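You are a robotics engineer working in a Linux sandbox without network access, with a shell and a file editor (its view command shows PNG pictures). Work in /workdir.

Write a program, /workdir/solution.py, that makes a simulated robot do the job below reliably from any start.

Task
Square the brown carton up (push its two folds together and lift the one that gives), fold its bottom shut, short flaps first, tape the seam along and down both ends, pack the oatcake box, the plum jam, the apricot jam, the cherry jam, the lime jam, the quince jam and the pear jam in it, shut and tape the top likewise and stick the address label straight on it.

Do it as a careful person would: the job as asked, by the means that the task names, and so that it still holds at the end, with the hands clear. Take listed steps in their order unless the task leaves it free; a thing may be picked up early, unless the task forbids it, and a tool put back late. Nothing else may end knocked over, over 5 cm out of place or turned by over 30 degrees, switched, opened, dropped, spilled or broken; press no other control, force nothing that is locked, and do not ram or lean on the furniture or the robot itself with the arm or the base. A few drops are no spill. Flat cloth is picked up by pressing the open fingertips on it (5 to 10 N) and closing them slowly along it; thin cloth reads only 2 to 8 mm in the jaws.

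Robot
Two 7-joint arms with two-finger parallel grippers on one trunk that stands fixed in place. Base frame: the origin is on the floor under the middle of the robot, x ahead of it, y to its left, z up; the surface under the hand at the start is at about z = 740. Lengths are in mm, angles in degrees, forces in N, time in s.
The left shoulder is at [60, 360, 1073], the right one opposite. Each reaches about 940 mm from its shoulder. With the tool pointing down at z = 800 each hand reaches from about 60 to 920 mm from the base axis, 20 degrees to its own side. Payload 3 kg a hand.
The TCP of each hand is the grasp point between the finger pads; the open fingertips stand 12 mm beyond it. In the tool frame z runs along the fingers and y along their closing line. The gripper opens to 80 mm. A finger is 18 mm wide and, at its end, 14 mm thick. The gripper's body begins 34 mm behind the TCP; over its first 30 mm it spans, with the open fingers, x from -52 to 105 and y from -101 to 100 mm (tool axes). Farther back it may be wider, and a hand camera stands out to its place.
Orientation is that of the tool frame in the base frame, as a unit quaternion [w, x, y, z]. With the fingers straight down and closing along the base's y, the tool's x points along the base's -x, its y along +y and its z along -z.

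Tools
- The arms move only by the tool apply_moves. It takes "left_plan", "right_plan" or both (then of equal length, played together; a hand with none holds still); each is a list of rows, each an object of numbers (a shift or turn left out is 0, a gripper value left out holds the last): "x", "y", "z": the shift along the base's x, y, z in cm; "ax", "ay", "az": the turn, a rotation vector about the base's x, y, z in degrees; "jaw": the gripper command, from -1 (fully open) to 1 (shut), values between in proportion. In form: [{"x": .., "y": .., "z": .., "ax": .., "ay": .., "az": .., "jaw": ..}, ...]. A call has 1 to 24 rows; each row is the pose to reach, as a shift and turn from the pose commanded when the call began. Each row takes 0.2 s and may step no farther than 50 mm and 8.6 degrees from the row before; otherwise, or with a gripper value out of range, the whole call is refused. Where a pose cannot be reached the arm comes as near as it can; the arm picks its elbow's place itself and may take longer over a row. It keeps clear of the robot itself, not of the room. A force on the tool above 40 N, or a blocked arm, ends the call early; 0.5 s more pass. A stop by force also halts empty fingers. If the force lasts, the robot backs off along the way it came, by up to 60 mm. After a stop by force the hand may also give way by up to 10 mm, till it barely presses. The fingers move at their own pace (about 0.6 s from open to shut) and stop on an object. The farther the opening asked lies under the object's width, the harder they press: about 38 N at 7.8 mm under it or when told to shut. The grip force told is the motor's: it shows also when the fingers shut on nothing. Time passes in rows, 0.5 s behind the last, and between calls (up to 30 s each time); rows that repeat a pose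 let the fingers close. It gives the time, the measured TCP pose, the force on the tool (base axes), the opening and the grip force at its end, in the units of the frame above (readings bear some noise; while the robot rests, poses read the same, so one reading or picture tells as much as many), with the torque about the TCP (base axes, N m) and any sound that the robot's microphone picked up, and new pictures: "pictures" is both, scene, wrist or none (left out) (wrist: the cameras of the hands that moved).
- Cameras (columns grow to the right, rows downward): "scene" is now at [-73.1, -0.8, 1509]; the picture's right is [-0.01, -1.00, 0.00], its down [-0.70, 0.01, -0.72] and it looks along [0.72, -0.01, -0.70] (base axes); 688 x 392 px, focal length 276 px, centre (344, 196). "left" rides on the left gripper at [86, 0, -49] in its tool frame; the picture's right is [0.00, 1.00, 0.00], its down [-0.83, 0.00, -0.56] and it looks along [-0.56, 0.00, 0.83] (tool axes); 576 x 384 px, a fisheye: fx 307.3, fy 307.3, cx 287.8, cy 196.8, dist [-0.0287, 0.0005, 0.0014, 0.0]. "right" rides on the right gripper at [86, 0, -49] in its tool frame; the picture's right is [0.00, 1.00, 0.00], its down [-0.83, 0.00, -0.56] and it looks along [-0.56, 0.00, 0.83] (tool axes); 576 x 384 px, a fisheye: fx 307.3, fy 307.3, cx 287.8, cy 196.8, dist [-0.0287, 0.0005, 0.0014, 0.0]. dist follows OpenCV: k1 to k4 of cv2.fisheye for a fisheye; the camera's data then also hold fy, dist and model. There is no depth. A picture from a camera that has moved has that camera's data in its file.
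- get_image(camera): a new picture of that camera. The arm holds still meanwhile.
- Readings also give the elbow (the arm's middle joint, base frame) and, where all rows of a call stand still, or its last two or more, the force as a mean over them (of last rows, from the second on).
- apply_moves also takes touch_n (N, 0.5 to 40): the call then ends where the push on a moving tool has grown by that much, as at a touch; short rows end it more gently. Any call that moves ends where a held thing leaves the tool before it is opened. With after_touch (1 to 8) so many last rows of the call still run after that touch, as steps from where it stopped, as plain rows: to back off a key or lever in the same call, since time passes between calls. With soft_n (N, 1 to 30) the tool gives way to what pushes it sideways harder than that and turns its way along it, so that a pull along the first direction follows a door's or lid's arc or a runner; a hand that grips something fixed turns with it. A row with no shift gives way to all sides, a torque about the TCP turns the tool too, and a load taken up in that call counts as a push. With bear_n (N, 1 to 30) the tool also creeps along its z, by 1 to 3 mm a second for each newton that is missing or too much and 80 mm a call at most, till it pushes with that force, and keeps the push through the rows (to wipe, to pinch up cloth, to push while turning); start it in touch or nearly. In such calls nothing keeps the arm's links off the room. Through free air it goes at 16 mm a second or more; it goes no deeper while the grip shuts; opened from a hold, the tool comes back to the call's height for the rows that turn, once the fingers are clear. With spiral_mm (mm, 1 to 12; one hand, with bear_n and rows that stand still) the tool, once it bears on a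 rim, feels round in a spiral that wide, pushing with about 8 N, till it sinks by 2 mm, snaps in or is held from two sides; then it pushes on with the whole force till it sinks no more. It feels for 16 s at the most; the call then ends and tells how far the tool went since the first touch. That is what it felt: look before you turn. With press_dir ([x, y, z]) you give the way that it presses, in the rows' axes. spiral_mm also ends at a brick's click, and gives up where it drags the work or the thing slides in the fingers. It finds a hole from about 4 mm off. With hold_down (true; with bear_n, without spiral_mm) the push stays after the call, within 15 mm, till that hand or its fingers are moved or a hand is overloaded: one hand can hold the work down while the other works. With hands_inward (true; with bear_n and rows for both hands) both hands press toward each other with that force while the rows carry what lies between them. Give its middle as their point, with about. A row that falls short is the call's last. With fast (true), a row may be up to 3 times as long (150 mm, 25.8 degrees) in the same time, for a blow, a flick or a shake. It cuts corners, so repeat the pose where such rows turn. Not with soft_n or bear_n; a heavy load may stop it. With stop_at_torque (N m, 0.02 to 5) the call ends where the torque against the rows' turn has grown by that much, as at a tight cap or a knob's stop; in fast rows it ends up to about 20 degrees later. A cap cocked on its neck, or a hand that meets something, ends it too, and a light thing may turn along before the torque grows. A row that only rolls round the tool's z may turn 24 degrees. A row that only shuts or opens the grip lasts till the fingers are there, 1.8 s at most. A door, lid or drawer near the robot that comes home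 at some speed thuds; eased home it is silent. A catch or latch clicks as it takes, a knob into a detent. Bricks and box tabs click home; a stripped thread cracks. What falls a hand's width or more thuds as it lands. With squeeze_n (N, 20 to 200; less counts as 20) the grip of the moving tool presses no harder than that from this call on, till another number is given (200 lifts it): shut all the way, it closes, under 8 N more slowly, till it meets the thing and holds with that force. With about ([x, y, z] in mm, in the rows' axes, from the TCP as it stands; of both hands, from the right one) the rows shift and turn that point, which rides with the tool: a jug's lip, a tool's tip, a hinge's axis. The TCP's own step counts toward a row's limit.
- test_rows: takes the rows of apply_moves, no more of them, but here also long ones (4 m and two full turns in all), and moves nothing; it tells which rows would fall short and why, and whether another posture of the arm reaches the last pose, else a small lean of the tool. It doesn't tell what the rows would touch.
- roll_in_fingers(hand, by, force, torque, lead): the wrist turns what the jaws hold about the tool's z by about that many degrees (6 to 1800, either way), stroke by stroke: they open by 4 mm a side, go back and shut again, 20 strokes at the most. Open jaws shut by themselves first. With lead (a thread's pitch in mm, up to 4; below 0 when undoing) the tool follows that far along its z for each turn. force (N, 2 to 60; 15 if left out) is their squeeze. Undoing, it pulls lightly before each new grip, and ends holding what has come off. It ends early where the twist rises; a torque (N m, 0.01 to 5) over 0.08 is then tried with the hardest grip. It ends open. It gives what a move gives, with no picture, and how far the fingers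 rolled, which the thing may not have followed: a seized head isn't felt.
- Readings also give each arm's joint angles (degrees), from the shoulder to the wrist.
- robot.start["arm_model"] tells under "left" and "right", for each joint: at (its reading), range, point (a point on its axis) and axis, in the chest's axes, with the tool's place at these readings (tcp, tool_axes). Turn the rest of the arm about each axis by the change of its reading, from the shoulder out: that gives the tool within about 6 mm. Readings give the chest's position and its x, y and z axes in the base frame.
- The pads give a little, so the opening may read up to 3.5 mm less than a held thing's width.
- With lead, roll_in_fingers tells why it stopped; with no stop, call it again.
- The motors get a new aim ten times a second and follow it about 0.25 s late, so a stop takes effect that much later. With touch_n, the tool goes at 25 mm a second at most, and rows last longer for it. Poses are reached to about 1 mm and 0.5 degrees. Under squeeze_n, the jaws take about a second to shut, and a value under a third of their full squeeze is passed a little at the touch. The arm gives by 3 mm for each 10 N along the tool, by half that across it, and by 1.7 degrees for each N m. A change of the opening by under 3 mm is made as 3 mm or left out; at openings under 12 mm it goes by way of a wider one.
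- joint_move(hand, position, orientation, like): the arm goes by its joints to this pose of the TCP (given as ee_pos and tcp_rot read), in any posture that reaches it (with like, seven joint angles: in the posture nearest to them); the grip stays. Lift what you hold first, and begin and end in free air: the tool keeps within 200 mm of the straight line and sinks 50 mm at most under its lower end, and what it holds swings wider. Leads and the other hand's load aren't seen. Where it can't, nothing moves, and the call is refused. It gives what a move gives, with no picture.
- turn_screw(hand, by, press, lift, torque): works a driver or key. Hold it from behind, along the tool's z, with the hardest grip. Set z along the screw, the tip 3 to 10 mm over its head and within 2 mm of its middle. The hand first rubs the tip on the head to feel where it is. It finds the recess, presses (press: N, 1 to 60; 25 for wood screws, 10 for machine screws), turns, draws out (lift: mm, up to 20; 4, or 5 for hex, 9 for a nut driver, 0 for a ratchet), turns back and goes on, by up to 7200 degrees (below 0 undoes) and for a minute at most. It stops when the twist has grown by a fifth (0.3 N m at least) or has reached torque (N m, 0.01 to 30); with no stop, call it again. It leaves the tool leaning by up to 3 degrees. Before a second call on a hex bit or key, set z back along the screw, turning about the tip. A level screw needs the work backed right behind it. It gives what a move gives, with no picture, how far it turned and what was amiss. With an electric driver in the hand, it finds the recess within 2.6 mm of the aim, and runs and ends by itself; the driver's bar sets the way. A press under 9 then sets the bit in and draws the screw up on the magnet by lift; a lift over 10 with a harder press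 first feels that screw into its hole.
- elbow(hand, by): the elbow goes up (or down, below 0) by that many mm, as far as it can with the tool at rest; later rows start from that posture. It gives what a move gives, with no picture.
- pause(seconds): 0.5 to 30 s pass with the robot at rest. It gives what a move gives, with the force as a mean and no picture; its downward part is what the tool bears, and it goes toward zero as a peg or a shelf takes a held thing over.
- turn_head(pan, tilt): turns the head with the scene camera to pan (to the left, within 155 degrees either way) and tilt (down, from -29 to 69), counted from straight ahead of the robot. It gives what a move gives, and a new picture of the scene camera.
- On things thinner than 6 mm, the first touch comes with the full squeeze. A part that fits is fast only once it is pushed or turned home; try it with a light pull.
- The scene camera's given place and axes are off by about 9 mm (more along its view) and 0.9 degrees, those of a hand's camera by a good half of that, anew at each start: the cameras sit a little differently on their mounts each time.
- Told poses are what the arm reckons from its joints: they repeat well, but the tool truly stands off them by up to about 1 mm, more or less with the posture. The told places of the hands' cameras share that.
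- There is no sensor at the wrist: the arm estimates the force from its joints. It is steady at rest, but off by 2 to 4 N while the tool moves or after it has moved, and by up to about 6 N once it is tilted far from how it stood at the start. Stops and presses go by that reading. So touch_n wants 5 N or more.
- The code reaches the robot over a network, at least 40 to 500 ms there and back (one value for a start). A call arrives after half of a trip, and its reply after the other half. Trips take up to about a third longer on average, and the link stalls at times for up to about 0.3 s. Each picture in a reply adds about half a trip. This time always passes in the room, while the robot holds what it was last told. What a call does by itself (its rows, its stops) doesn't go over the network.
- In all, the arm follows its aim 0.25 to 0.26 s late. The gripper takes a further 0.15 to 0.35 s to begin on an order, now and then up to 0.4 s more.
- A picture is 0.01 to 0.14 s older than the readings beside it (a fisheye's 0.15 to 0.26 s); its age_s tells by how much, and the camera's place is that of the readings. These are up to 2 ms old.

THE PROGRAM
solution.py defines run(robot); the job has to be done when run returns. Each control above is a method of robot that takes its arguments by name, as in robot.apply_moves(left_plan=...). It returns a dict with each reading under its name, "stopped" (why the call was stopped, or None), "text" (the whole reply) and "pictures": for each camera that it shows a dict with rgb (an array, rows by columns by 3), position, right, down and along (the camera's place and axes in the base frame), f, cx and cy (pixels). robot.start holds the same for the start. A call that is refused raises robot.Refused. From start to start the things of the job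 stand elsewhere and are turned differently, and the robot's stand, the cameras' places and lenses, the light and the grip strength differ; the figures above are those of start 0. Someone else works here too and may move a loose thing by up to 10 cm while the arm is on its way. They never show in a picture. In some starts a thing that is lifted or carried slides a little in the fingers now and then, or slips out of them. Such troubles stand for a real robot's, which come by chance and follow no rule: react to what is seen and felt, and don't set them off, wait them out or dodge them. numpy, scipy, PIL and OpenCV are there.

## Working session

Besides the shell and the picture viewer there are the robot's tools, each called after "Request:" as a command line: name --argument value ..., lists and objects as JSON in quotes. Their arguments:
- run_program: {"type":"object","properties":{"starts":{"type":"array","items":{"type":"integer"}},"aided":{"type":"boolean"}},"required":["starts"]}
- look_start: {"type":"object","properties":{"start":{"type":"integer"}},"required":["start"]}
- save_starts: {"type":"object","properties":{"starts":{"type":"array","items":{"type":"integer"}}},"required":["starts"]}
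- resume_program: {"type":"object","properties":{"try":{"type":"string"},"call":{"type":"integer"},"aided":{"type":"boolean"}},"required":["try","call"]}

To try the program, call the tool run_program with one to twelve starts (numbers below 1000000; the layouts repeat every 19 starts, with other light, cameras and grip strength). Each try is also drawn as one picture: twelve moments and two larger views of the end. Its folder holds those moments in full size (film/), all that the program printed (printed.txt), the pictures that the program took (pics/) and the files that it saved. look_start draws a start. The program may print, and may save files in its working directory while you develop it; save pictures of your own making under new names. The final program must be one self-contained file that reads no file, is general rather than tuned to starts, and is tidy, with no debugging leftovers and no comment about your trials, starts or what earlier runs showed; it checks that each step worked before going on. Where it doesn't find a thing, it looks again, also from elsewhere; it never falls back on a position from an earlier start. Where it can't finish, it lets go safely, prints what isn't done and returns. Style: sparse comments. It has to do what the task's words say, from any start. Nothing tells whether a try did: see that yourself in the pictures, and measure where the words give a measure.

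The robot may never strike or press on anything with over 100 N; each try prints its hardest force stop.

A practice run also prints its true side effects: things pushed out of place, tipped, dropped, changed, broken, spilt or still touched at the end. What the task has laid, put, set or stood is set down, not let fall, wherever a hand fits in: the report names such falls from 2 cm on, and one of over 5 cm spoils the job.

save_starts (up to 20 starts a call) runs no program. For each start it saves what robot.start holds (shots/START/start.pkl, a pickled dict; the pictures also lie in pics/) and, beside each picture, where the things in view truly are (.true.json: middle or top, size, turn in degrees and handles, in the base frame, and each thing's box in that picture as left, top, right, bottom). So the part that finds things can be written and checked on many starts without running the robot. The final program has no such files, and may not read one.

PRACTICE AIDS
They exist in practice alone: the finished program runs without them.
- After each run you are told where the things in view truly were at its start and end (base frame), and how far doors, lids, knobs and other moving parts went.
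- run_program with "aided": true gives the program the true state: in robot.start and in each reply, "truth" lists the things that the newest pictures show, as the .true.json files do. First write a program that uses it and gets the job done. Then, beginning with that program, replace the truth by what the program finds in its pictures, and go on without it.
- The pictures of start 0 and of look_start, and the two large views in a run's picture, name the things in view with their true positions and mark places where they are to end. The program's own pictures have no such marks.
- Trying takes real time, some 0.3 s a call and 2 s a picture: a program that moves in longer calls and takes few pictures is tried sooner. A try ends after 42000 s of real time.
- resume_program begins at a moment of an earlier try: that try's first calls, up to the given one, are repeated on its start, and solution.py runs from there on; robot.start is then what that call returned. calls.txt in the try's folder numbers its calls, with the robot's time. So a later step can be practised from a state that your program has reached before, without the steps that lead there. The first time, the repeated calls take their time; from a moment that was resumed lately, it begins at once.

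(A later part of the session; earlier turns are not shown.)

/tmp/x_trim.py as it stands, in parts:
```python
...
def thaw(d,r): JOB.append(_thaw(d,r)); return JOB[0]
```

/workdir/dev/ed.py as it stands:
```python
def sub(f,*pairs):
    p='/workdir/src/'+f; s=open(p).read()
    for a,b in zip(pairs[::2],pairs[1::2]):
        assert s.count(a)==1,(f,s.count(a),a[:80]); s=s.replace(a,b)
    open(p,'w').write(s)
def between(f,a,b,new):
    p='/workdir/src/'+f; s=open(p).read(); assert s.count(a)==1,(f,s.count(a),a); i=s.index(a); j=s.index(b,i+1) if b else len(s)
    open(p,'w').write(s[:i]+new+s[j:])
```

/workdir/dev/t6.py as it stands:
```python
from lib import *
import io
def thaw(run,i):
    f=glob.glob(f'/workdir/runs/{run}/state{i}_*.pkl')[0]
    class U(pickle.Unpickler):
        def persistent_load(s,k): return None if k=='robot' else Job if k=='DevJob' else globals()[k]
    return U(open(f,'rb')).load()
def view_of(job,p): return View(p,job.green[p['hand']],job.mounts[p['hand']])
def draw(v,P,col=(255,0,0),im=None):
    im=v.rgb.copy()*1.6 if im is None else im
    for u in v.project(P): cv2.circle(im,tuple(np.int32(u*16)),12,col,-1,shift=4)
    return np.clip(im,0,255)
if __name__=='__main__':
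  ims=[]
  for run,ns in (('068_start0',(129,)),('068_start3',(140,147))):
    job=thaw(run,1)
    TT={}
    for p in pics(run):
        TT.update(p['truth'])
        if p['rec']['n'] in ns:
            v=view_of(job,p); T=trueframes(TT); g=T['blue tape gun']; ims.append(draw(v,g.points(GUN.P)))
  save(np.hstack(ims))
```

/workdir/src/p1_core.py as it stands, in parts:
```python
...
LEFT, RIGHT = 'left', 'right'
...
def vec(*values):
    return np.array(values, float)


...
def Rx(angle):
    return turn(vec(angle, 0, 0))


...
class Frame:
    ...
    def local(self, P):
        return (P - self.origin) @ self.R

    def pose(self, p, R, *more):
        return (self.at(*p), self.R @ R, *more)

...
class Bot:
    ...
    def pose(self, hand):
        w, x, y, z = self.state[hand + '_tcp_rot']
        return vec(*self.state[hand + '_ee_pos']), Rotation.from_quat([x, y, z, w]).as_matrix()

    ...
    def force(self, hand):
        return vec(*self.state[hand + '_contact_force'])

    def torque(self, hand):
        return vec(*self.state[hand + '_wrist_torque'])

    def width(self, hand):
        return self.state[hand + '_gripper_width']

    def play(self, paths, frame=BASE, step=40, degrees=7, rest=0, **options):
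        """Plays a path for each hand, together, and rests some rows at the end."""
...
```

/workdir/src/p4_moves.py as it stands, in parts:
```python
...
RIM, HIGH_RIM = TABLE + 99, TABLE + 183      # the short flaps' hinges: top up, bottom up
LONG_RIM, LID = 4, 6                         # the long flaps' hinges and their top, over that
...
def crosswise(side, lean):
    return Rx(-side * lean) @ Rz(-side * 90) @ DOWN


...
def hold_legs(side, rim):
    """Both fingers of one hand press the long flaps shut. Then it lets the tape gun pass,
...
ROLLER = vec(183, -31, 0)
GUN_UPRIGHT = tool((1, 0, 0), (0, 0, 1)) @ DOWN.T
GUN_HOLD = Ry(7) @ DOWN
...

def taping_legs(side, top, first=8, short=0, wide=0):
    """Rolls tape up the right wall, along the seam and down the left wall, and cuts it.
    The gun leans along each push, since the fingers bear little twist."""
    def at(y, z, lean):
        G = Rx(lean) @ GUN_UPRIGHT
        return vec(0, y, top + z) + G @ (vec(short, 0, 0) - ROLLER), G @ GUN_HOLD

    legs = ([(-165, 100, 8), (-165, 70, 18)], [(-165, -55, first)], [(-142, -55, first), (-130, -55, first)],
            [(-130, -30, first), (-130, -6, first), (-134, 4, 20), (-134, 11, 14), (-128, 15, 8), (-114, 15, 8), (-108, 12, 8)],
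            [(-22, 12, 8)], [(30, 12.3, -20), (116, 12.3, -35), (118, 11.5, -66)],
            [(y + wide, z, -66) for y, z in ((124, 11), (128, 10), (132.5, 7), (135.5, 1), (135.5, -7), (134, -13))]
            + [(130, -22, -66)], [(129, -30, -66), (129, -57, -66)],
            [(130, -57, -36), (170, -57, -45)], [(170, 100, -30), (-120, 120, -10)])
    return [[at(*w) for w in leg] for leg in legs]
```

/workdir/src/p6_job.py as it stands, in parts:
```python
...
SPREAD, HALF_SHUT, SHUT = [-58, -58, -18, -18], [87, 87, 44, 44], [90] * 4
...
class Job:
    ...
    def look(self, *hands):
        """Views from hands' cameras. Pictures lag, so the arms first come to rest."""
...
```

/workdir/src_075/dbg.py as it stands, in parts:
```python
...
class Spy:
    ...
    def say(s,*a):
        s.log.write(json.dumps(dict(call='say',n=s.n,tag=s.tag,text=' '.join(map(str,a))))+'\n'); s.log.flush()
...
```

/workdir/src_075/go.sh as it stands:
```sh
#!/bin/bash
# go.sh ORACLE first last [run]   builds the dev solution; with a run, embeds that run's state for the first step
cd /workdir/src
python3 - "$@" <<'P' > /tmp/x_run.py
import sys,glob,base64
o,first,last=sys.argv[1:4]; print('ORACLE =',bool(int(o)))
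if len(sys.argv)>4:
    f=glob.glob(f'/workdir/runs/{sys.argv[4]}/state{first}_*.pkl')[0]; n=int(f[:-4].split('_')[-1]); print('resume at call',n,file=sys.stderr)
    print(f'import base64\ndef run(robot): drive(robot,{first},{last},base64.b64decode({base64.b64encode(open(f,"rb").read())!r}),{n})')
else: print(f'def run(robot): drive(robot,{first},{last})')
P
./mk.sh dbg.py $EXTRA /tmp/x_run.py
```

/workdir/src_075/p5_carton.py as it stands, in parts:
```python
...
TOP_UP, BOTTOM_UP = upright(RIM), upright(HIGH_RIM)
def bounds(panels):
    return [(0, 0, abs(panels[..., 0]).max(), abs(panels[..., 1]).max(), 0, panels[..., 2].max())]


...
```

```bash
cd /workdir/src; sed -n 330,680p p6_job.py
```

```text
        self.bot.play({RIGHT: [self.held[RIGHT][1][:2]]}, place, step=10)
        self.let_go(RIGHT, 14, 88)
        self.gun.frame = place
        self.bot.things.append(self.gun)

    def take_gun(self):
        for _ in range(3):
            self.make_room(self.gun_zone())
            if within_reach(self.gun.frame).distance(self.gun.frame):
                self.handle(RIGHT, lambda: self.drag_gun(within_reach))
            if self.pick(RIGHT, self.gun, [BY_NECK]):
                self.gun_home = self.gun_home or self.gun.frame
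                return
        raise Trouble('the tape gun is out of reach')

    def return_gun(self):
        def errand():
            if RIGHT not in self.held:
                self.take_gun()
            self.gun.frame = within_reach(self.gun_home)
            self.put_on_table(RIGHT)

        self.handle(RIGHT, errand)
        if self.gun.frame.distance(self.gun_home) > 32:
            self.handle(RIGHT, lambda: self.drag_gun(lambda _: self.gun_home))

    def free_places(self, hand, thing, keep_free):
        """Some good places for a thing on one hand's side, in all its turns."""
        bot, places = self.bot, []
        foot = thing.corners()[::2]
        for x in np.arange(35, 420, 12):
            for y in np.arange(bot.half_width - 48, -100, -12):
                for yaw in (0,) if thing.kind is JAR else (0, 45, 90, 135):
                    frame = bot.table.moved(x, SIDES[hand] * y, yaw)
                    reach = norm((frame.origin - SHOULDERS[hand])[:2])
                    if reach > 780 or (frame.y > self.work.y) != (hand == LEFT):
                        continue
                    spare = Thing(thing.kind, frame).gap(keep_free).min()
                    if spare > 22:
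                        room = min(bot.gap(frame.points(foot)).min(), bot.table.local(frame.points(foot))[:, 0].min() + 10)
                        if room > 10:
                            places.append((min(room, 40) + min(spare, 40) / 2 - max(0, reach - 750) / 2
                                           - frame.distance(thing.frame) / 25, frame))
        apart = []
        for _, f in sorted(places, key=lambda place: -place[0]):
            if len(apart) < 9 and all(f.distance(g) > 30 for g in apart):
                apart.append(f)
        return [f.moved(0, 0, yaw) for f in apart for yaw in range(0, 360, 30 if thing.kind is JAR else 180)]

    # ---- the steps

    def begin(self, legs, *args, hands=SIDES, like=None, frame=None):
        """Travels to where a manoeuvre on the carton starts; gives its legs, ready to play."""
        legs = {h: legs(SIDES[h], *args) for h in hands}
        self.bot.travel({h: sum(legs[h], []) for h in hands}, frame or self.carton.frame, like)
        return [dict(zip(hands, leg)) for leg in zip(*legs.values())]

    def back_out(self):
        for shift in (0, 10, 25), (0, 20, 15), (0, 0, 100):
            with suppress(Stopped):
                self.bot.shift({h: vec(*shift) * (1, side, 1) for h, side in SIDES.items()}, self.carton.frame, step=12)

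    def perform(self, legs, *args, steps):
        """Plays a manoeuvre of both hands, and backs out of it if they are stopped."""
        try:
            for leg, step in zip(self.begin(legs, *args), steps):
                self.bot.play(leg, self.carton.frame, step=step, degrees=8, rest=2)
        except Stopped:
            self.back_out()

    def square(self):
        angle = 0
        for _ in range(4):
            try:
                self.open_out(angle)
            except Stopped:
                self.back_out()
            angle = self.inspect(lying, [85])[0]
            if abs(angle - 90) < 14:
                return
            angle = 0 if angle < 6 else min(angle, 80)
            self.make_room(footprint(self.carton.frame, sum(opening_legs(1, angle, (0, 0, 0)) + opening_legs(-1, angle, (0, 0, 0)), [])))
        raise Trouble('the carton does not stay square')

    def open_out(self, angle):
        """Opens the carton well past square, since its creases spring back."""
        bot = self.bot
        for last_try in False, False, True:
            frame, slide = self.carton.frame, (0, 0, 0) if angle else self.slide
            down, meet, lift, let_go, *_ = self.begin(opening_legs, angle, slide)
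            bot.play(down, frame, step=20)
            if angle or last_try or lies_flat_at(self.look(*SIDES), frame):
                break
            self.inspect(lying, [0])
            self.slide = self.best_slide()
            self.look_over()
            self.make_room(self.squaring_zone())
        bot.play(meet, frame, step=8)
        bot.play(lift, frame, step=5, degrees=4, rest=2)
        self.carton.frame = frame.moved(*slide).moved(0, 25 * (1 - cos(angle)) - 47)
        sunk = bot.press({RIGHT: -UP}, lambda: bot.force(RIGHT)[2], 9, 2, 12)
        over, to_stop, back = ({RIGHT: leg} for leg in opening_legs(-1, angle, slide, sunk)[4:])
        bot.play({LEFT: let_go[LEFT]}, frame, step=25)
        bot.play(over, frame, step=6, rest=1)
        with suppress(Stopped):
            bot.play(to_stop, frame, step=5, touch_n=10)
        bot.play(back, frame, step=10)

    def tumble(self, how, shape, angles):
        """Takes the carton between both hands, turns it and sets it down at the work place."""
        bot = self.bot
        for _ in range(3):
            frame = self.carton.frame
            self.make_room(self.tumbling_zone(frame, how))
            with suppress(Stopped):
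                over, near, meet, carry, release, away = self.begin(
                    lambda side: tumbling_legs(side, frame, self.work, **how), frame=BASE)
                bot.play(over, step=30)
                bot.play(near, step=10)
                bot.play(meet, step=4)
                bot.play({h: [clasp(side, frame, how['low'], how['rolls'][0], how['dips'][0])] for h, side in SIDES.items()},
                         step=3, rest=2)
                if (bot.force(LEFT) - bot.force(RIGHT)) @ frame.R[:, 1] / 2 > 9:
                    break
            self.back_out()
            self.inspect(shape, angles)
        else:
            raise Trouble('the hands get no hold on the carton')
        bot.play(carry, step=14, degrees=6)
        self.carton.frame = self.work
        try:
            bot.play(release, step=3)
            bot.play(away)
        except Stopped:
            self.back_out()

    def shut(self, shape, rim, angles):
        """Folds the short flaps in, then the long ones over them, creasing each so that it stays."""
        for _ in range(9):
            angles = self.inspect(shape, angles)
            short, long = min(angles[:2]), min(angles[2:])
            if short > 70 and long > 35:
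                return
            if short > 70 and long > 13:
                self.perform(crease_long_legs, rim, steps=(40, 8, 10, 30))
                angles = HALF_SHUT
            elif short > 35:
                self.perform(tuck_legs, rim, steps=(40, 8, 40, 8, 20))
                angles = [85, 85, 25, 25]
            else:
                self.perform(crease_short_legs, rim, short - 2, steps=(40, 12, 25))
                angles = [50, 50, *angles[2:]]
        raise Trouble('the flaps do not stay folded')

    def tape(self, shape, rim):
        angles = HALF_SHUT
        for _ in range(2):
            if self.carton.frame.distance(self.work) > 10 or abs(self.carton.frame.yaw - self.work.yaw) > 2.5:
                self.tumble(dict(low=rim - 20, high=rim - 20, rolls=(0, 0), dips=(12, 12), carry=rim - 20), shape, angles)
                self.inspect(shape, angles)
            self.run_tape(shape, rim)
            angles = self.inspect(shape, SHUT)
            if min(angles[2:]) > 78 and tape_gaps(self.views, self.carton.frame, rim + LID) == 0:
                return
        raise Trouble('the tape does not hold the seam')

    def run_tape(self, shape, rim):
        bot, frame = self.bot, self.carton.frame

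        def path(lean):
            return [GUN_HANGS] + [frame.pose(*w) for w in sum(taping_legs(-1, rim + LID, lean), [])]

        def get_ready():
            self.take_gun()
            behind, push, off = self.begin(trimming_legs, hands=[LEFT], frame=BASE)
            lean = next((lean for lean in (36, 30, 24) if bot.plan(RIGHT, path(lean), TAPING_POSTURE).margin > 10), 18)
            bot.travel({RIGHT: path(lean)}, like=TAPING_POSTURE)
            bot.play(behind, step=25)
            bot.play(push, step=8, rest=2)
            bot.play(off, step=25)
            bot.load[RIGHT] = (self.gun.corners() - self.held[RIGHT][1][0]) @ GUN_HOLD
            legs = [{RIGHT: leg} for leg in taping_legs(-1, rim + LID, lean)]
            bot.play(legs[0], frame, step=25)
            return legs[1:4]

        down, meet, up = self.handle(RIGHT, get_ready)
        near, shut, ease, aside, back, stay, rise, leave = self.begin(hold_legs, rim, hands=[LEFT])
        bot.play(near, frame)
        bot.play(shut, frame, rest=2)
        self.carton.blocks = bounds(shape(SHUT))
        bot.play(down, frame, step=25, rest=2)
        tare = bot.force(RIGHT)[2]
        bot.play(meet, frame, step=4, rest=2)
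        bot.play(up, frame, step=5, degrees=3, rest=2)
        sink = bot.press({RIGHT: -UP}, lambda: bot.force(RIGHT)[2] - tare, 9, 5.6, 10)
        first, second, _, end, cut, away = ({RIGHT: leg} for leg in taping_legs(-1, rim + LID, short=sink)[4:])
        bot.play(first, frame, step=8, rest=2)
        bot.play(ease, frame, step=4)
        bot.play(aside, frame)
        bot.play(second, frame, step=8, degrees=4, rest=2)
        bot.play(back, frame)
        bot.play(stay, frame, step=5, rest=2)
        snug = bot.width(RIGHT)
        for wide in 0, 5, 10:
            corner = taping_legs(-1, rim + LID, short=sink, wide=wide)[6]
            bot.play({RIGHT: corner}, frame, step=5, rest=2)
            if bot.width(RIGHT) < snug + 1:     # a roller that hangs on the edge prises the jaws apart
                break
            bot.play({RIGHT: [offset(corner[1], 0, 0, 6)]}, frame, step=8)
        bot.play(end, frame, step=5, rest=2)
        bot.play(cut, frame, step=8, degrees=3)
        bot.play(rise, frame)
        bot.mind_elbow(LEFT, leave[LEFT], frame)
        bot.play(leave, frame)
        self.handle(RIGHT, lambda: RIGHT in self.held and bot.play(away, frame))
        self.return_gun()

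    def spread(self):
        """Bends the top flaps outward, so that the hands fit in."""
        angles = [0] * 4
        for _ in range(6):
            angles = self.inspect(TOP_UP, angles)
            if max(angles[:2]) > -42:
                self.perform(spread_short_legs, steps=(25, 10, 25))
                angles = [*SPREAD[:2], *angles[2:]]
            elif max(angles[2:]) > -11:
                self.perform(spread_long_legs, steps=(25, 10, 25))
                angles = SPREAD
            else:
                return
        raise Trouble('the top flaps do not stay open')

    def pack(self):
        """The box goes in the middle, and three jars at each end."""
        slots = {side: list(SLOTS) for side in SIDES.values()}
        for thing in self.goods:
            hand = self.hand_for(thing)
            side = SIDES[hand] if slots[SIDES[hand]] else -SIDES[hand]
            slot = (28, 0, 0, 0, 0) if thing is self.box else slots[side].pop(0)
            require(any(self.handle(hand, lambda: self.stow(hand, thing, side, *slot)) for _ in range(3)),
                    f'the {thing.name} does not go in')

    def stow(self, hand, thing, side, x, y, yaw, pitch, tilt):
        bot, frame = self.bot, self.carton.frame
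        self.fetch(hand, thing, pitch)
        if thing is self.box:
            pose = vec(x, y, BOX_TOP + 1), DOWN
        else:
            lean = Rx(side * 10) @ Rz(yaw) @ Ry(-tilt)
            foot = vec(x, side * y, TABLE + 8 + 25 * norm(lean[2, :2]))
            pose = foot + lean @ UP * (self.held[hand][1][0][2] - TABLE), lean @ Ry(-pitch) @ DOWN
        stowed = self.put(hand, frame, pose, 7, 190, 120)
        if stowed:
            bot.travel({hand: [(vec(0, SIDES[hand] * 250, TABLE + 290), DOWN, 80)]}, frame)
        else:
            self.put_on_table(hand, floor(frame, 110, 200))
            self.inspect(TOP_UP, SPREAD)
        return stowed

    def peel_label(self):
        bot = self.bot
        near, scoop, peel, lift = peeling_legs()
        for _ in range(4):
            planned = self.label.frame = Frame(self.label.frame.x, self.label.frame.y, wrap(self.label.frame.yaw, 180, bot.table.yaw))
            bot.travel({LEFT: [(*w, 26) for w in near + scoop + lift]}, planned)
            bot.play({LEFT: near}, planned)
            if not self.refind(self.label, self.look(LEFT)):
                self.look_for(LEFT, self.label)
            elif self.label.frame.distance(planned) < 10:
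                frame = self.label.frame.moved(0, 0, 180 * round((planned.yaw - self.label.frame.yaw) / 180))
                bot.play({LEFT: scoop}, frame, step=5, rest=1)
                bot.grip(LEFT, 0, squeeze_n=20)
                with suppress(Slipped):
                    bot.play({LEFT: peel}, frame, step=4)
                bot.play({LEFT: lift}, frame, step=15)
                if not LABEL.fit(self.look(LEFT), frame):
                    return
        raise Trouble('the label does not come off its stand')

    def stick_label(self):
        bot, frame = self.bot, self.carton.frame
        self.peel_label()
        bot.load[LEFT] = np.array([(0, 0, 110)])
        near, lay, off, away = self.begin(labelling_legs, hands=[LEFT])
        bot.play(near, frame, step=15, rest=3)
        with suppress(Slipped):
            bot.play(lay, frame, step=6, rest=1)
        bot.load[LEFT] = np.zeros((0, 3))
        bot.grip(LEFT, 12)
        bot.play(off, frame, step=5)
        bot.play(away, frame, step=15)
        place = self.find_stuck_label()
        spots = [(vec(x, 0, RIM + LID + 12), Rz(90 * np.sign(place.yaw)).T @ crosswise(1, 0), 30) for x in (-38, 0, 38)]
        bot.travel({LEFT: [offset(w, 0, 0, z) for w in spots for z in (30, 0)]}, place)
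        for spot in spots:
            bot.play({LEFT: [offset(spot, 0, 0, 12)]}, place)
            require(bot.feel(LEFT, place.at(*spot[0]) - 6 * UP, 7), 'the label is not pressed on')
            bot.shift({LEFT: 14 * UP}, step=10)
        require(abs(wrap(self.find_stuck_label().yaw - self.carton.frame.yaw, 90)) < 8, 'the label is not straight')

    def find_stuck_label(self):
        self.inspect(TOP_UP, SHUT)
        place = STUCK_LABEL.fit(self.views, STUCK_LABEL.search(self.views, self.carton.frame, 260, 320)[0][1])
        require(place, 'the label is not on the carton')
        return place

    def steps(self):
        return (('looking round', self.survey),
                ('making room', lambda: self.make_room(self.squaring_zone())),
                ('squaring the carton', self.square),
                ('standing it bottom up', lambda: self.tumble(TURN_UP, lying, [85])),
                ('shutting the bottom', lambda: self.shut(BOTTOM_UP, HIGH_RIM, [0] * 4)),
                ('taping the bottom', lambda: self.tape(BOTTOM_UP, HIGH_RIM)),
                ('turning it over', lambda: self.tumble(TURN_OVER, BOTTOM_UP, SHUT)),
                ('spreading the top flaps', self.spread),
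                ('packing', self.pack),
                ('shutting the top', lambda: self.shut(TOP_UP, RIM, SPREAD)),
                ('taping the top', lambda: self.tape(TOP_UP, RIM)),
                ('sticking the label on', self.stick_label),
                ('drawing the hands back', self.look_over))

    def give_up(self):
        """Sets down what the hands hold and draws them back."""
        bot = self.bot

        def set_down(hand):
            self.put_on_table(hand, *[floor(self.work, 110, 200)] * (self.held[hand][0] is not self.gun))

        def draw_back(hand):
            bot.travel({hand: [(vec(520, SIDES[hand] * 290, 1060), DOWN)]})

        for hand, act in [*product(self.held, [set_down]), *product(SIDES, [draw_back])]:
            with suppress(Trouble, self.robot.Refused):
                act(hand)


def run(robot):
    job = Job(robot)
    names, steps = zip(*job.steps())
    for i, step in enumerate(steps):
        try:
            step()
        except (Trouble, robot.Refused) as trouble:
            print(f'Stopped: {trouble}. Not done:', ', '.join(names[i:]))
            job.give_up()
            return
    print('The carton is packed, taped and labelled.')
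```

```bash
cd /workdir; cat src/dbg.py; cat /tmp/x_corner.py; ls runs/079_start14 | head -30; cat dev/ed.py; cat dev/sheet.py
```

```text
# ---- development only
import json, sys, time, pickle, traceback, os, copy
np.set_printoptions(precision=1,suppress=True,linewidth=220)
class Spy:
    def __init__(s,r,n=0): s.r=r; s.start=r.start; s.Refused=r.Refused; s.n=n; s.tag=''; s.truth={}; s.T={}; s.log=open('log.jsonl','w')
    def say(s,*a):
        s.log.write(json.dumps(dict(call='say',n=s.n,tag=s.tag,text=' '.join(map(str,a))))+'\n'); s.log.flush()
    def __getattr__(s,name):
        f=getattr(s.r,name)
        def call(**k):
            try: out=f(**k)
            except s.Refused as e: s.say('REFUSED',name,e); raise
            s.n+=1
            rec={a:v for a,v in out.items() if a not in('pictures','text')}; rec.update(n=s.n,call=name,tag=s.tag)
            fr=[x for x in traceback.extract_stack()[:-1] if x.filename.endswith('solution.py')]
            rec['where']='>'.join(f'{x.name}:{x.lineno}' for x in fr if x.name not in('run','<lambda>','send','<module>','<listcomp>','drive'))
            note=' / '.join(l for l in out['text'].split('\n') if l.strip() and not l.startswith(('time_s','left_','right_','chest','head','truth','stops so far','picture')) and 'joints allow' not in l)
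            rec['note']=note
            if name=='get_image':
                s.truth[k['camera']]={t['name']:t for t in out.get('truth') or []}; s.T.update(s.truth[k['camera']]); p=out['pictures'][k['camera']]
                rec['camera']=k['camera']; rec['pic']={a:v for a,v in p.items() if a!='rgb'}
                rec['file']=f"p{s.n:03d}_{k['camera']}.png"; cv2.imwrite(rec['file'],np.asarray(p['rgb'])[...,::-1]); rec['note']=''
            else: rec.pop('truth',None)
            s.log.write(json.dumps(rec,default=lambda a:np.asarray(a).tolist())+'\n'); s.log.flush()
            return out
        return call
def oracle(T,shape,angles,old):
    C={k[13:]:v for k,v in T.items() if k.startswith('brown carton')}
    ang=[C[k]['now'] if 'back' not in k else 180-C[k]['now'] for k in ('left wall','right wall','back wall') if k in C]
    W={k:vec(*C[k]['centre']) for k in ('left wall','right wall') if k in C}
    if len(W)==2: c=(W['left wall']+W['right wall'])/2; f=Frame(*c[:2],bearing(W['left wall']-W['right wall'])-90)
    else:
        k=next(iter(W)); ax=[C[n]['axis'] for n in C if n.endswith('flap') and n.startswith(('left','right'))]
        yaw=wrap(bearing(ax[0]),180) if ax else old.yaw
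        f=Frame(*W[k][:2],yaw).moved(0,-122 if k[0]=='l' else 122)
    if shape is lying: return f,ang[:1],ang[:1]
    part=' bottom flap' if shape is BOTTOM_UP else ' top flap'
    names=('left','right')+(('back','front') if shape is BOTTOM_UP else ('front','back'))
    return f,[C[n+part]['now'] if n+part in C else a for n,a in zip(names,angles)],ang[:1]
ORACLE=False
def trueframe(T,thing):
    n={'label':'address label','tape gun':'blue tape gun','flat carton':'brown carton'}.get(thing.name,thing.name)
    if n not in T: return None
    t=T[n]
    if thing.kind is LABEL: return Frame(*t['centre'][:2],t['yaw']+90)
    if thing.kind is GUN: return Frame(*t['handles'][0][:2],t['yaw']).moved(50,0)
    if thing.kind is FLAT: return Frame(*t['centre'][:2],t['yaw']+90).moved(0,-85)
    return Frame(*t['centre'][:2],t['yaw'])
class DevJob(Job):
    def refind(s,thing,views,*a):
        old=thing.frame; ok=Job.refind(s,thing,views,*a); t=trueframe(s.robot.T,thing); f=thing.frame
        e=None if t is None else vec(*t.local(f.origin)[:2],0 if thing.kind is JAR else wrap(f.yaw-t.yaw,180))
        s.robot.say('REFIND' if not ok or f.distance(old)>5 or e is not None and abs(e).max()>2.5 else 'refind',thing.name,ok,'moved',round(f.distance(old),1),'err',e); return ok
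    def fit_carton(s,shape,angles,choices=()):
        r=s.robot; T={}
        for h in SIDES: T.update(r.truth.get(h,{}))
        try: tr=oracle(T,shape,angles,s.carton.frame) if T else None
        except Exception: tr=None
        got=Job.fit_carton(s,shape,angles,choices)
        d=lambda f:(round(f.x,1),round(f.y,1),round(f.yaw,1))
        r.say('CARTON',{lying:'lying',TOP_UP:'top',BOTTOM_UP:'bottom'}[shape],2,'guess',d(s.carton.frame),[round(a) for a in angles],'got',d(got[0]),[round(a) for a in got[1]],round(float(got[2]),2),*(('true',d(tr[0]),[round(a) for a in tr[1]],tr[2]) if tr else ()))
        return got
def freeze(job):
    K={JAR:'JAR',BOX:'BOX',LABEL:'LABEL',GUN:'GUN',FLAT:'FLAT'}
    class P(pickle.Pickler):
        def persistent_id(s,o):
            if isinstance(o,Kind): return K[o]
            if o is job.robot: return 'robot'
            if isinstance(o,type) and o.__name__ in globals() and globals()[o.__name__] is o and o.__module__!='numpy' and not o.__module__.startswith('scipy'): return o.__name__
    import io; f=io.BytesIO(); st=job.bot.state; job.bot.state=None; job.views=[]; P(f).dump(job); job.bot.state=st; return f.getvalue()
def thaw(data,robot):
    class U(pickle.Unpickler):
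        def persistent_load(s,k): return robot if k=='robot' else globals()[k]
    import io; job=U(io.BytesIO(data)).load(); job.bot.state=robot.start; return job
def drive(robot,first=0,last=99,state=None,n=0):
    r=Spy(robot,n); job=DevJob(r) if state is None else thaw(state,r); t0=time.time()
    for i,(name,step) in enumerate(job.steps()):
        if not first<=i<=last: continue
        r.tag=name; r.say('STEP',i,name,'wall',round(time.time()-t0))
        if i: open(f'state{i}_{r.n}.pkl','wb').write(freeze(job))
        try: step()
        except Exception as e:
            w='>'.join(f'{x.name}:{x.lineno}' for x in traceback.extract_tb(e.__traceback__)[1:])
            print('FAIL',i,name,r.n,w,repr(e)[:300]); r.say('FAIL',w,repr(e)); 
            for h in SIDES: r.get_image(camera=h)
            return job
        if i==0: r.say('THINGS',[(t.name[:5],round(t.frame.x),round(t.frame.y),round(t.frame.yaw)) for t in job.bot.things],'table',round(job.bot.table.x),round(job.bot.table.y),round(job.bot.table.yaw,1),job.bot.half_width)
    open(f'state{i+1 if last==99 else last+1}_{r.n}.pkl','wb').write(freeze(job))
    print('done',r.n,round(time.time()-t0)); return job
def drive(robot,first,last,state,n):
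    r=Spy(robot,248); job=thaw(state,r); b=job.bot; f=job.carton.frame; top=HIGH_RIM+LID
    def at(y,z,lean):
        G=Rx(lean)@GUN_UPRIGHT
        return vec(0,y,top+z)+G@(-ROLLER),G@GUN_HOLD
    b.aim={LEFT:f.pose(*hold_legs(1,HIGH_RIM)[5][-1][:2]),RIGHT:f.pose(*at(118,11.5,-66))}; b.opening={LEFT:80,RIGHT:0}
    for y,z in ((121,11.3),(124,11),(128,10),(130.5,8.5),(132.5,7),(134,4),(135.5,1),(135.5,-3),(135.5,-7),(135,-10),(134,-13),(132,-17.5),(130,-22),(129,-30)):
        b.play({RIGHT:[at(y,z,-66)]},f,step=5,rest=2)
        p,R=b.pose(RIGHT); G=R@GUN_HOLD.T
        r.say('AT',y,z,'roller',f.local(p+G@ROLLER)-(0,0,top),'F',b.force(RIGHT)@f.R,'T',b.torque(RIGHT)@f.R*10,'w',b.width(RIGHT),'L',b.force(LEFT)@f.R)
        if z in (11,1,-7,-22): r.get_image(camera=LEFT); r.get_image(camera=RIGHT)
calls.txt
film
film.png
log.jsonl
p251_left.png
p252_right.png
p258_left.png
p259_right.png
p262_left.png
p263_right.png
p268_left.png
p269_right.png
pics
printed.txt
solution.py
def sub(f,*pairs):
    p='/workdir/src/'+f; s=open(p).read()
    for a,b in zip(pairs[::2],pairs[1::2]):
        assert s.count(a)==1,(f,s.count(a),a[:80]); s=s.replace(a,b)
    open(p,'w').write(s)
def between(f,a,b,new):
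    p='/workdir/src/'+f; s=open(p).read(); assert s.count(a)==1,(f,s.count(a),a); i=s.index(a); j=s.index(b,i+1) if b else len(s)
    open(p,'w').write(s[:i]+new+s[j:])
import sys
from PIL import Image,ImageDraw
# sheet.py cols scale files...
cols=int(sys.argv[1]); sc=float(sys.argv[2]); ims=[]
for f in sys.argv[3:]:
    f,*c=f.split('@'); f=sorted(__import__('glob').glob(f))[-1]; a=Image.open(f).convert('RGB')
    if c: a=a.crop(tuple(map(int,c[0].split(','))))
    a=a.resize((int(a.width*sc),int(a.height*sc)),Image.LANCZOS); ImageDraw.Draw(a).text((3,3),f.split('/')[-1],fill=(255,255,0)); ims.append(a)
w=max(a.width for a in ims);h=max(a.height for a in ims)
W=Image.new('RGB',(w*min(cols,len(ims)),h*((len(ims)+cols-1)//cols)))
for i,a in enumerate(ims): W.paste(a,((i%cols)*w,(i//cols)*h))
W.save('/workdir/v/a.png')
```

View /workdir/v/a.png

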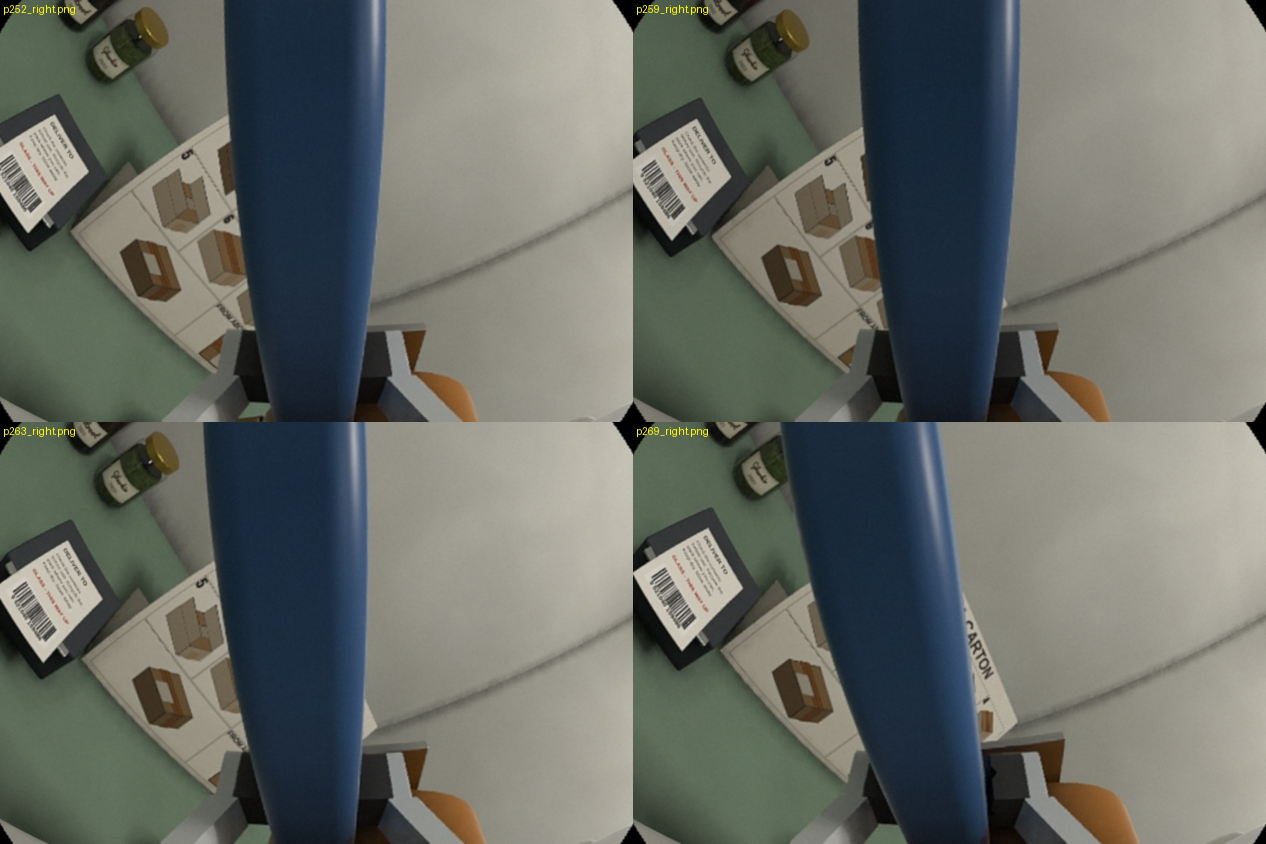

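```bash
cd /workdir; python3 dev/lg.py 079 'AT' | cut -c1-220; python3 dev/sheet.py 2 1.1 runs/079_start14/p251_left.png runs/079_start14/p258_left.png runs/079_start14/p262_left.png runs/079_start14/p268_left.png; cat dev/t17.py; cat dev/t18.py
```

```text
249 AT 121 11.3 roller [ -1.3 120.   12.1] F [-0.1  0.1 -2.2] T [-0.2 -0.2 -0.3] w 22.2 L [ 0.2 -3.2  7.1]
250 AT 124 11 roller [ -1.  123.1  12. ] F [-0.3  0.4 -1.8] T [-1.4 -0.5 -0.3] w 22.2 L [ 0.2 -3.2  7.1]
253 AT 128 10 roller [ -0.8 127.2  11.8] F [-0.4  2.1  0.2] T [-1.5  0.7  0.3] w 22.2 L [ 0.3 -3.2  6.9]
254 AT 130.5 8.5 roller [ -1.1 129.7  10.8] F [-0.1  3.4  0.7] T [-2.4  0.2 -0.6] w 22.2 L [ 0.6 -3.3  6.8]
255 AT 132.5 7 roller [ -0.7 133.4   8.2] F [0.3 5.5 1.1] T [-0.5 -0.7  0.3] w 22.1 L [ 0.4 -3.3  7.1]
256 AT 134 4 roller [ -0.6 133.4   8.4] F [0.2 5.7 2.7] T [-4.3 -1.3  0. ] w 22.1 L [ 0.7 -3.4  6.8]
257 AT 135.5 1 roller [ -0.7 134.9   6.5] F [0.6 6.1 3.9] T [-5.9  0.   0.8] w 22.2 L [ 0.8 -3.4  6.8]
260 AT 135.5 -3 roller [ -1.1 136.2   4. ] F [0.6 8.6 5.9] T [-6.1  0.3  0.8] w 22.3 L [ 0.6 -3.5  6.7]
261 AT 135.5 -7 roller [ -1.3 137.    0.9] F [ 1.2 11.3  6.6] T [-5.1 -0.4  1.3] w 22.8 L [ 0.5 -3.6  6.9]
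264 AT 135 -10 roller [ -1.7 136.8  -1.6] F [ 1.2 13.4  7.4] T [-5.5  0.4 -0.1] w 23.1 L [ 0.6 -5.4  7.1]
265 AT 134 -13 roller [ -1.7 136.8  -4.2] F [ 1.1 15.3  8.7] T [-5.9  1.7 -0.6] w 23.4 L [ 0.2 -5.8  6.8]
266 AT 132 -17.5 roller [ -2.  133.8 -10.3] F [ 0.9 11.4  6.2] T [-6.   1.8  0.1] w 24.1 L [ 0.6 -5.7  6.9]
267 AT 130 -22 roller [ -1.9 132.1 -14.4] F [ 1.  12.   5.6] T [-6.5  1.5  0.2] w 24.6 L [ 0.5 -5.5  6.6]
270 AT 129 -30 roller [ -2.  131.  -22.1] F [ 0.7 12.4  6.5] T [-7.5  1.6  0.1] w 25.5 L [ 0.2 -5.8  6.9]
import json,glob,re,sys,numpy as np
from scipy.spatial.transform import Rotation as Ro
for f in sorted(glob.glob(f'/workdir/runs/{sys.argv[1]}*/log.jsonl')):
    line=[];last=None
    for l in open(f):
        r=json.loads(l); w=r.get('where','')
        if r['call']=='apply_moves' and 'run_tape' in w and 'get_ready' not in w and 'return_gun' not in w:
            m=re.search(r'heard: ([a-z, ]+)',r['note']); s=''.join(x[0].upper() if x[0]=='s' else x[0] for x in m[1].replace(' ','').split(',')) if m else ''
            p=r['right_ee_pos']; F=r['right_contact_force']
            if last is None or np.linalg.norm(np.subtract(p,last))>.5 or s:
                line.append(f"{'P' if 'press' in w else ''}({F[1]:.0f},{F[2]:.0f},{r['right_wrist_torque'][0]:.1f}){s}")
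            last=p; n=r['n']
        elif line and r['call']!='say': print(f.split('/')[-2],n,' '.join(line)); line=[]; last=None
from t6 import *
import sys,re
for run in sorted(glob.glob(f'/workdir/runs/{sys.argv[1]}*')):
    run=run.split('/')[-1]; st=sorted(glob.glob(f'/workdir/runs/{run}/state*.pkl')); job=thaw(run,int(st[0].split('state')[1].split('_')[0]))
    PP={p['rec']['n']:p for p in pics(run)}
    for l in open(f'/workdir/runs/{run}/log.jsonl'):
        r=json.loads(l); t=r.get('text','')
        if r['call']=='say' and t.startswith('CARTON') and '[90, 90, 90, 90] got' in t and r['tag'].startswith('taping'):
            f=Frame(*eval(re.search(r'got (\(.*?\))',t)[1])); top=(HIGH_RIM if 'bottom' in t else RIM)+LID; o=[]
            for n,side in ((r['n']-1,1),(r['n'],-1)):
                v=view_of(job,PP[n]); zs=np.arange(2,104,2)
                P=f.points(np.array([[(x,side*124,top-z) for x in (-10,0,10,-50,-42,42,50)] for z in zs])); b=sample(v.colours[...,1],v.project(P))
                d=np.median(b[:,3:],1)-np.median(b[:,:3],1); o.append(''.join('#' if x>.1 else '.' for x in d)+' %.2f'%np.median(d[d>.1]))
            print(run,r['n'],t.split()[1][:3],*o)
```

View /workdir/v/a.png

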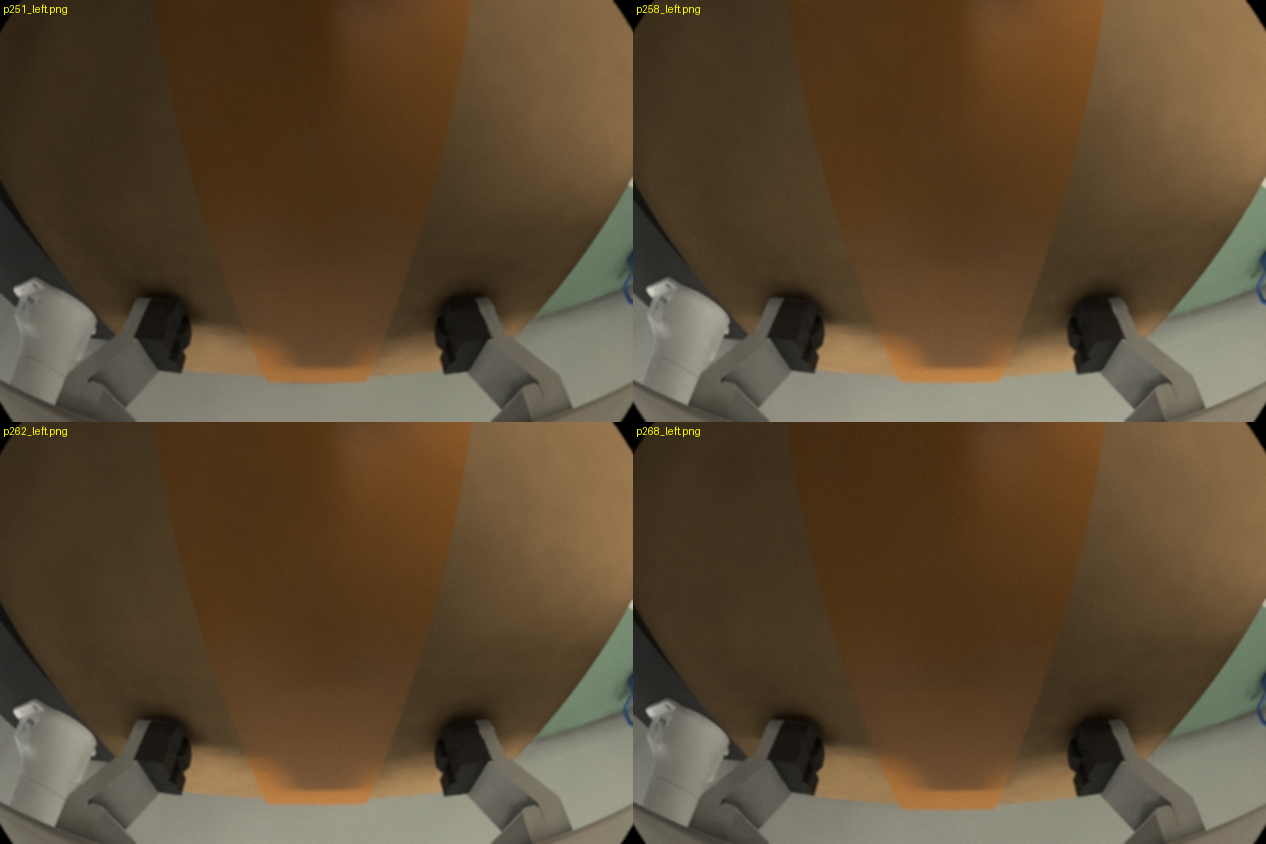

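```bash
cd /workdir/dev; python3 t17.py 075 | cut -c1-330; python3 t17.py 078 | cut -c1-330; python3 t18.py 075 2>/dev/null; python3 t18.py 078
```

```text
075_start10 230 (2,-4,-0.2) (-4,-4,-0.9) (-0,-3,-0.2) (1,-4,-0.2) P(1,-1,-0.1) P(1,2,0.0) (0,3,0.1) (0,5,-0.5) (1,2,-0.6) (2,1,-0.7) (8,-3,0.6) (0,-4,0.3) (1,-5,0.1) (1,-4,0.0)
075_start10 272 (2,-3,-0.3) (-6,-4,-0.8) (-1,-4,-0.4)rr (0,3,0.1)r (0,2,0.2)rr (-0,9,-0.6)rr (0,4,-0.7)rr (1,-2,-0.2) (2,-2,-0.4) (6,-4,0.7)rr (2,-4,0.1) (1,-4,0.0)S
075_start10 515 (2,-4,-0.3) (-6,-4,-0.9)r (-1,-3,-0.2)Srr (2,-1,0.1) P(2,2,0.2)r (1,3,0.1)rrr (0,3,0.2) (1,10,-0.6)rr (1,4,-0.6)rr (1,-1,-0.3) (6,-4,0.7)rrSr (1,-4,0.2) (2,-4,0.1) (1,-4,-0.1)S
075_start14 216 (1,-5,0.0) (-3,-5,-0.5) (1,-5,-0.0) (1,-4,0.1) P(2,-3,0.2) P(2,-1,0.3) P(1,3,0.4) (0,1,0.3) (2,3,-0.1) (1,1,-0.4) (3,-2,-0.3) (1,-3,0.1) (7,6,-1.1) (1,-5,0.3) (2,-6,0.3) (1,-5,0.2)
075_start14 272 (2,-5,0.0) (-3,-5,-0.4) (0,-6,-0.0) (1,-5,0.2) P(1,-5,0.2) P(1,-2,0.3) P(0,1,0.4) P(1,1,0.4) (0,2,0.4) (0,6,-0.4) (-0,4,-0.5) (2,-0,-0.5) (1,-2,-0.2) (7,-4,1.0) (0,-5,0.3) (2,-5,0.2)
075_start2 186 (-2,-4,-0.0) (-9,-3,-0.8) (-5,-2,-0.1)rrr (-3,-2,0.3) P(-4,4,0.5) (-4,6,0.5)rrr (-4,8,-0.2)rr (-2,5,-0.3)rr (-2,-0,-0.2) (-1,-0,-0.2) (4,-4,0.9)rr (-2,-3,0.3) (-3,-4,0.2)S
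075_start2 494 (-3,-3,0.1) (-9,-2,-0.6)r (-2,-4,-0.1)Srr (-3,-3,0.0) P(-4,4,0.2)r (-3,4,0.4)rr (-3,4,0.5)r (-4,7,-0.2)rr (-4,4,-0.4)rr (-2,-1,-0.0) (2,-3,0.8)rSr (-2,-3,0.5)rS (-1,-2,0.2)
075_start4 200 (-1,-2,0.0) (-7,-1,-0.9) (-4,-1,-0.2)rr (-0,0,0.2) P(-1,4,0.3)r (-2,5,0.3)rrr (-2,9,-0.4)rr (-2,6,-0.5)rr (-3,1,-0.3) (3,-1,0.8)rr (-1,-2,0.3) (-0,-3,0.1)S
075_start4 436 (-1,-1,-0.1) (-7,-1,-0.8)r (-3,-1,-0.2)Srr (-0,-0,0.3) P(-1,4,0.4)r (-1,6,0.3)rrr (-2,9,-0.3)rr (-2,6,-0.5)rr (0,2,-0.2) (0,2,-0.1) (7,-2,1.1)rrSr (-1,-3,0.2)S (-2,-2,0.3) (-1,-2,0.1)
075_start7 175 (-2,-1,-0.2) (-9,-1,-0.9) (-6,-2,-0.6)rr (-3,6,0.3)r (-3,7,0.3)rr (-3,7,0.3)r (-4,12,-0.6)rr (-4,7,-0.7)rr (-4,4,-0.6) (-2,2,-0.5) (8,12,-1.8) (-3,-3,-0.1)S (-3,-1,0.2) (-1,-3,-0.1)
075_start7 229 (-2,-2,-0.2) (-8,0,-1.1) (-4,-1,-0.3)rr (-3,2,0.0) P(-4,5,0.1)r (-4,6,0.2)rrr (-4,8,-0.4)rr (-3,5,-0.5)rr (-3,1,-0.5) (4,-2,0.8)rr (-2,-2,0.1)S (-3,-2,0.1) (-2,-2,0.1)
075_start7 460 (-2,-2,-0.1) (-8,-2,-1.1)r (-3,-1,-0.0)Srr (-4,4,0.2)r (-3,6,0.3)rrr (-3,10,-0.4)rr (-3,7,-0.6)rr (-3,3,-0.5) (4,-0,1.1)rrSr (-3,-2,0.2) (-2,-2,0.2)
075_start8 180 (-2,-3,0.2) (-6,-1,-0.3) (-3,-2,0.3)rr (-0,5,0.7)r (-4,4,0.6)rr (-2,5,0.9) (-2,8,0.1)rr (-2,4,0.1)rr (-0,0,0.2) (3,-2,1.2)rr (-2,-2,0.9) (0,-3,0.8) (-1,-2,0.6)S
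075_start8 427 (-1,-3,0.2) (-9,-2,-0.3) (-2,-2,0.3) (-1,0,0.6) P(-2,3,0.7) (-3,9,1.0) (-2,4,0.5) (-1,2,0.1) (-3,2,0.1) (-3,1,0.3) (5,-0,1.2) (-2,-1,0.8) (-1,-2,0.8) (-1,-2,0.6)
075_start8 496 (-1,-3,0.5) (-8,-1,-0.2) (-4,-3,0.4) (-2,1,0.6) (-3,4,0.6) (-3,1,0.2) (-3,2,0.1) (-2,2,-0.0) (4,-0,1.0) (-1,-1,0.7) (-0,-2,0.7)
078_start14 213 (1,-6,0.1)
078_start14 216 (2,-5,0.1)
078_start14 219 (2,-4,0.1)
078_start14 222 (-4,-5,-0.6)
078_start14 226 (-0,-5,-0.1)rr (0,4,0.5)r
078_start14 229 (-1,4,0.5)rrr
078_start14 232 (-1,4,0.5)
078_start14 235 (-0,4,0.6)
078_start14 240 (-1,9,-0.3)rr (1,2,-0.4)rr (0,-2,0.0)
078_start14 243 (0,-3,-0.0)
078_start14 246 (0,-2,0.0)
078_start14 249 (14,8,-0.8)
078_start14 252 (1,-6,0.4)
078_start14 255 (1,-5,0.3)
078_start14 258 (1,-4,0.4)
078_start14 261 (1,-4,0.3)S
078_start14 264 (1,-4,0.3)
078_start14 267 (1,-4,0.3)
078_start14 270 (2,-5,0.3)
078_start14 312 (-0,-5,0.2)
078_start14 315 (0,-5,0.1)
078_start14 318 (2,-6,-0.1)
078_start14 321 (-4,-3,-0.5)
078_start14 325 (-1,-6,-0.1)rr (0,4,0.4)r
078_start14 328 (0,4,0.6)rr
078_start14 331 (0,4,0.7)
078_start14 334 (1,2,0.6)
078_start14 339 (1,7,-0.3)rr (1,3,-0.5)rr (0,-2,-0.4)
078_start14 342 (2,-0,-0.3)
078_start14 345 (1,-1,-0.4)
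078_start14 348 (6,-4,0.9)r
078_start14 351 (4,-4,0.8)r
078_start14 354 (0,-5,0.2)
078_start14 357 (1,-6,0.4)
078_start14 360 (-0,-6,0.4)
078_start14 363 (1,-5,0.3)S
075_start10 240 bot ................................................... nan ................................................... nan
075_start10 282 bot ##############################..................... 0.64 #############################...................... 0.55
075_start10 525 top ################################################### 0.42 ################################################### 0.40
075_start14 226 bot ................................................... nan ................................................... nan
075_start14 282 bot ................................................... nan ................................................... nan
075_start2 196 bot ##############################..................... 0.56 #############################...................... 0.60
075_start2 504 top ################################################### 0.39 ################################################### 0.42
075_start4 210 bot ##############################..................... 0.53 ##############################..................... 0.43
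075_start4 446 top ################################################### 0.35 ################################################### 0.39
075_start7 185 bot ................................................... nan ################################................... 0.52
075_start7 239 bot ###############################.................... 0.51 #############################...................... 0.55
075_start8 190 bot ##############################..................... 0.61 #############################...................... 0.51
075_start8 466 top .....................############################## 0.38 ....................############################### 0.40
075_start8 509 top ......................############################# 0.38 ....................############################### 0.40
078_start14 282 bot ................................................... nan ##############################..................... 0.49
078_start14 375 bot #############################...................... 0.59 ##############################..................... 0.52
numpy/_core/fromnumeric.py:3860: RuntimeWarning: Mean of empty slice.
  return _methods._mean(a, axis=axis, dtype=dtype,
numpy/_core/_methods.py:144: RuntimeWarning: invalid value encountered in divide
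  ret = ret.dtype.type(ret / rcount)
```

```bash
cd /workdir/dev; cat > e.py <<'E'
from ed import *
sub('p4_moves.py',
"def taping_legs(side, top, first=8, short=0, wide=0):","def taping_legs(side, top, first=8, short=0):",
"""            [(y + wide, z, -66) for y, z in ((124, 11), (128, 10), (132.5, 7), (135.5, 1), (135.5, -7), (134, -13))]
            + [(130, -22, -66)], [(129, -30, -66), (129, -57, -66)],
""","""            [(y, z, -66) for y, z in ((124, 11), (129, 11), (136, 9), (141, 3), (142, -8), (137, -11), (131, -17))],
            [(129, -24, -66), (129, -57, -66)],
""")
between('p6_job.py',"        snug = bot.width(RIGHT)","        bot.play(end, frame","        bot.play(corner, frame, step=5, rest=2)\n")
sub('p6_job.py',"first, second, _, end, cut","first, second, corner, end, cut")
E
python3 e.py; cat > /tmp/x_corner.py <<'E'
def drive(robot,first,last,state,n):
    r=Spy(robot,248); job=thaw(state,r); r.tag='taping'; bot=b=job.bot; frame=f=job.carton.frame; top=HIGH_RIM+LID; rim=HIGH_RIM
    open('state5_0.pkl','wb').write(state)
    def at(y,z,lean):
        G=Rx(lean)@GUN_UPRIGHT
        return vec(0,y,top+z)+G@(-ROLLER),G@GUN_HOLD
    b.aim={LEFT:f.pose(*hold_legs(1,HIGH_RIM)[5][-1][:2]),RIGHT:f.pose(*at(118,11.5,-66))}; b.opening={LEFT:80,RIGHT:0}
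    job.carton.blocks=bounds(BOTTOM_UP(SHUT))
    _,_,corner,end,cut,away=taping_legs(-1,top)[4:]
    for w in corner+end+cut:
        b.play({RIGHT:[w]},f,step=5,degrees=3,rest=2)
        p,R=b.pose(RIGHT); G=R@GUN_HOLD.T
        r.say('AT','roller',f.local(p+G@ROLLER)-(0,0,top),'F',b.force(RIGHT)@f.R,'T',b.torque(RIGHT)@f.R*10,'w',b.width(RIGHT),'L',b.force(LEFT)@f.R,b.heard[-40:]); b.heard=''
    rise,leave=hold_legs(1,rim)[6:]
    bot.play({LEFT:rise},f); bot.play({LEFT:leave},f); bot.play({RIGHT:away},f)
    b.play({LEFT:[(vec(0,270,top+110),crosswise(1,30))]},f)
    job.look(LEFT)
E
cd ../src; EXTRA=/tmp/x_corner.py ./go.sh 0 5 5 075_start14
```

```text
resume at call 183
```

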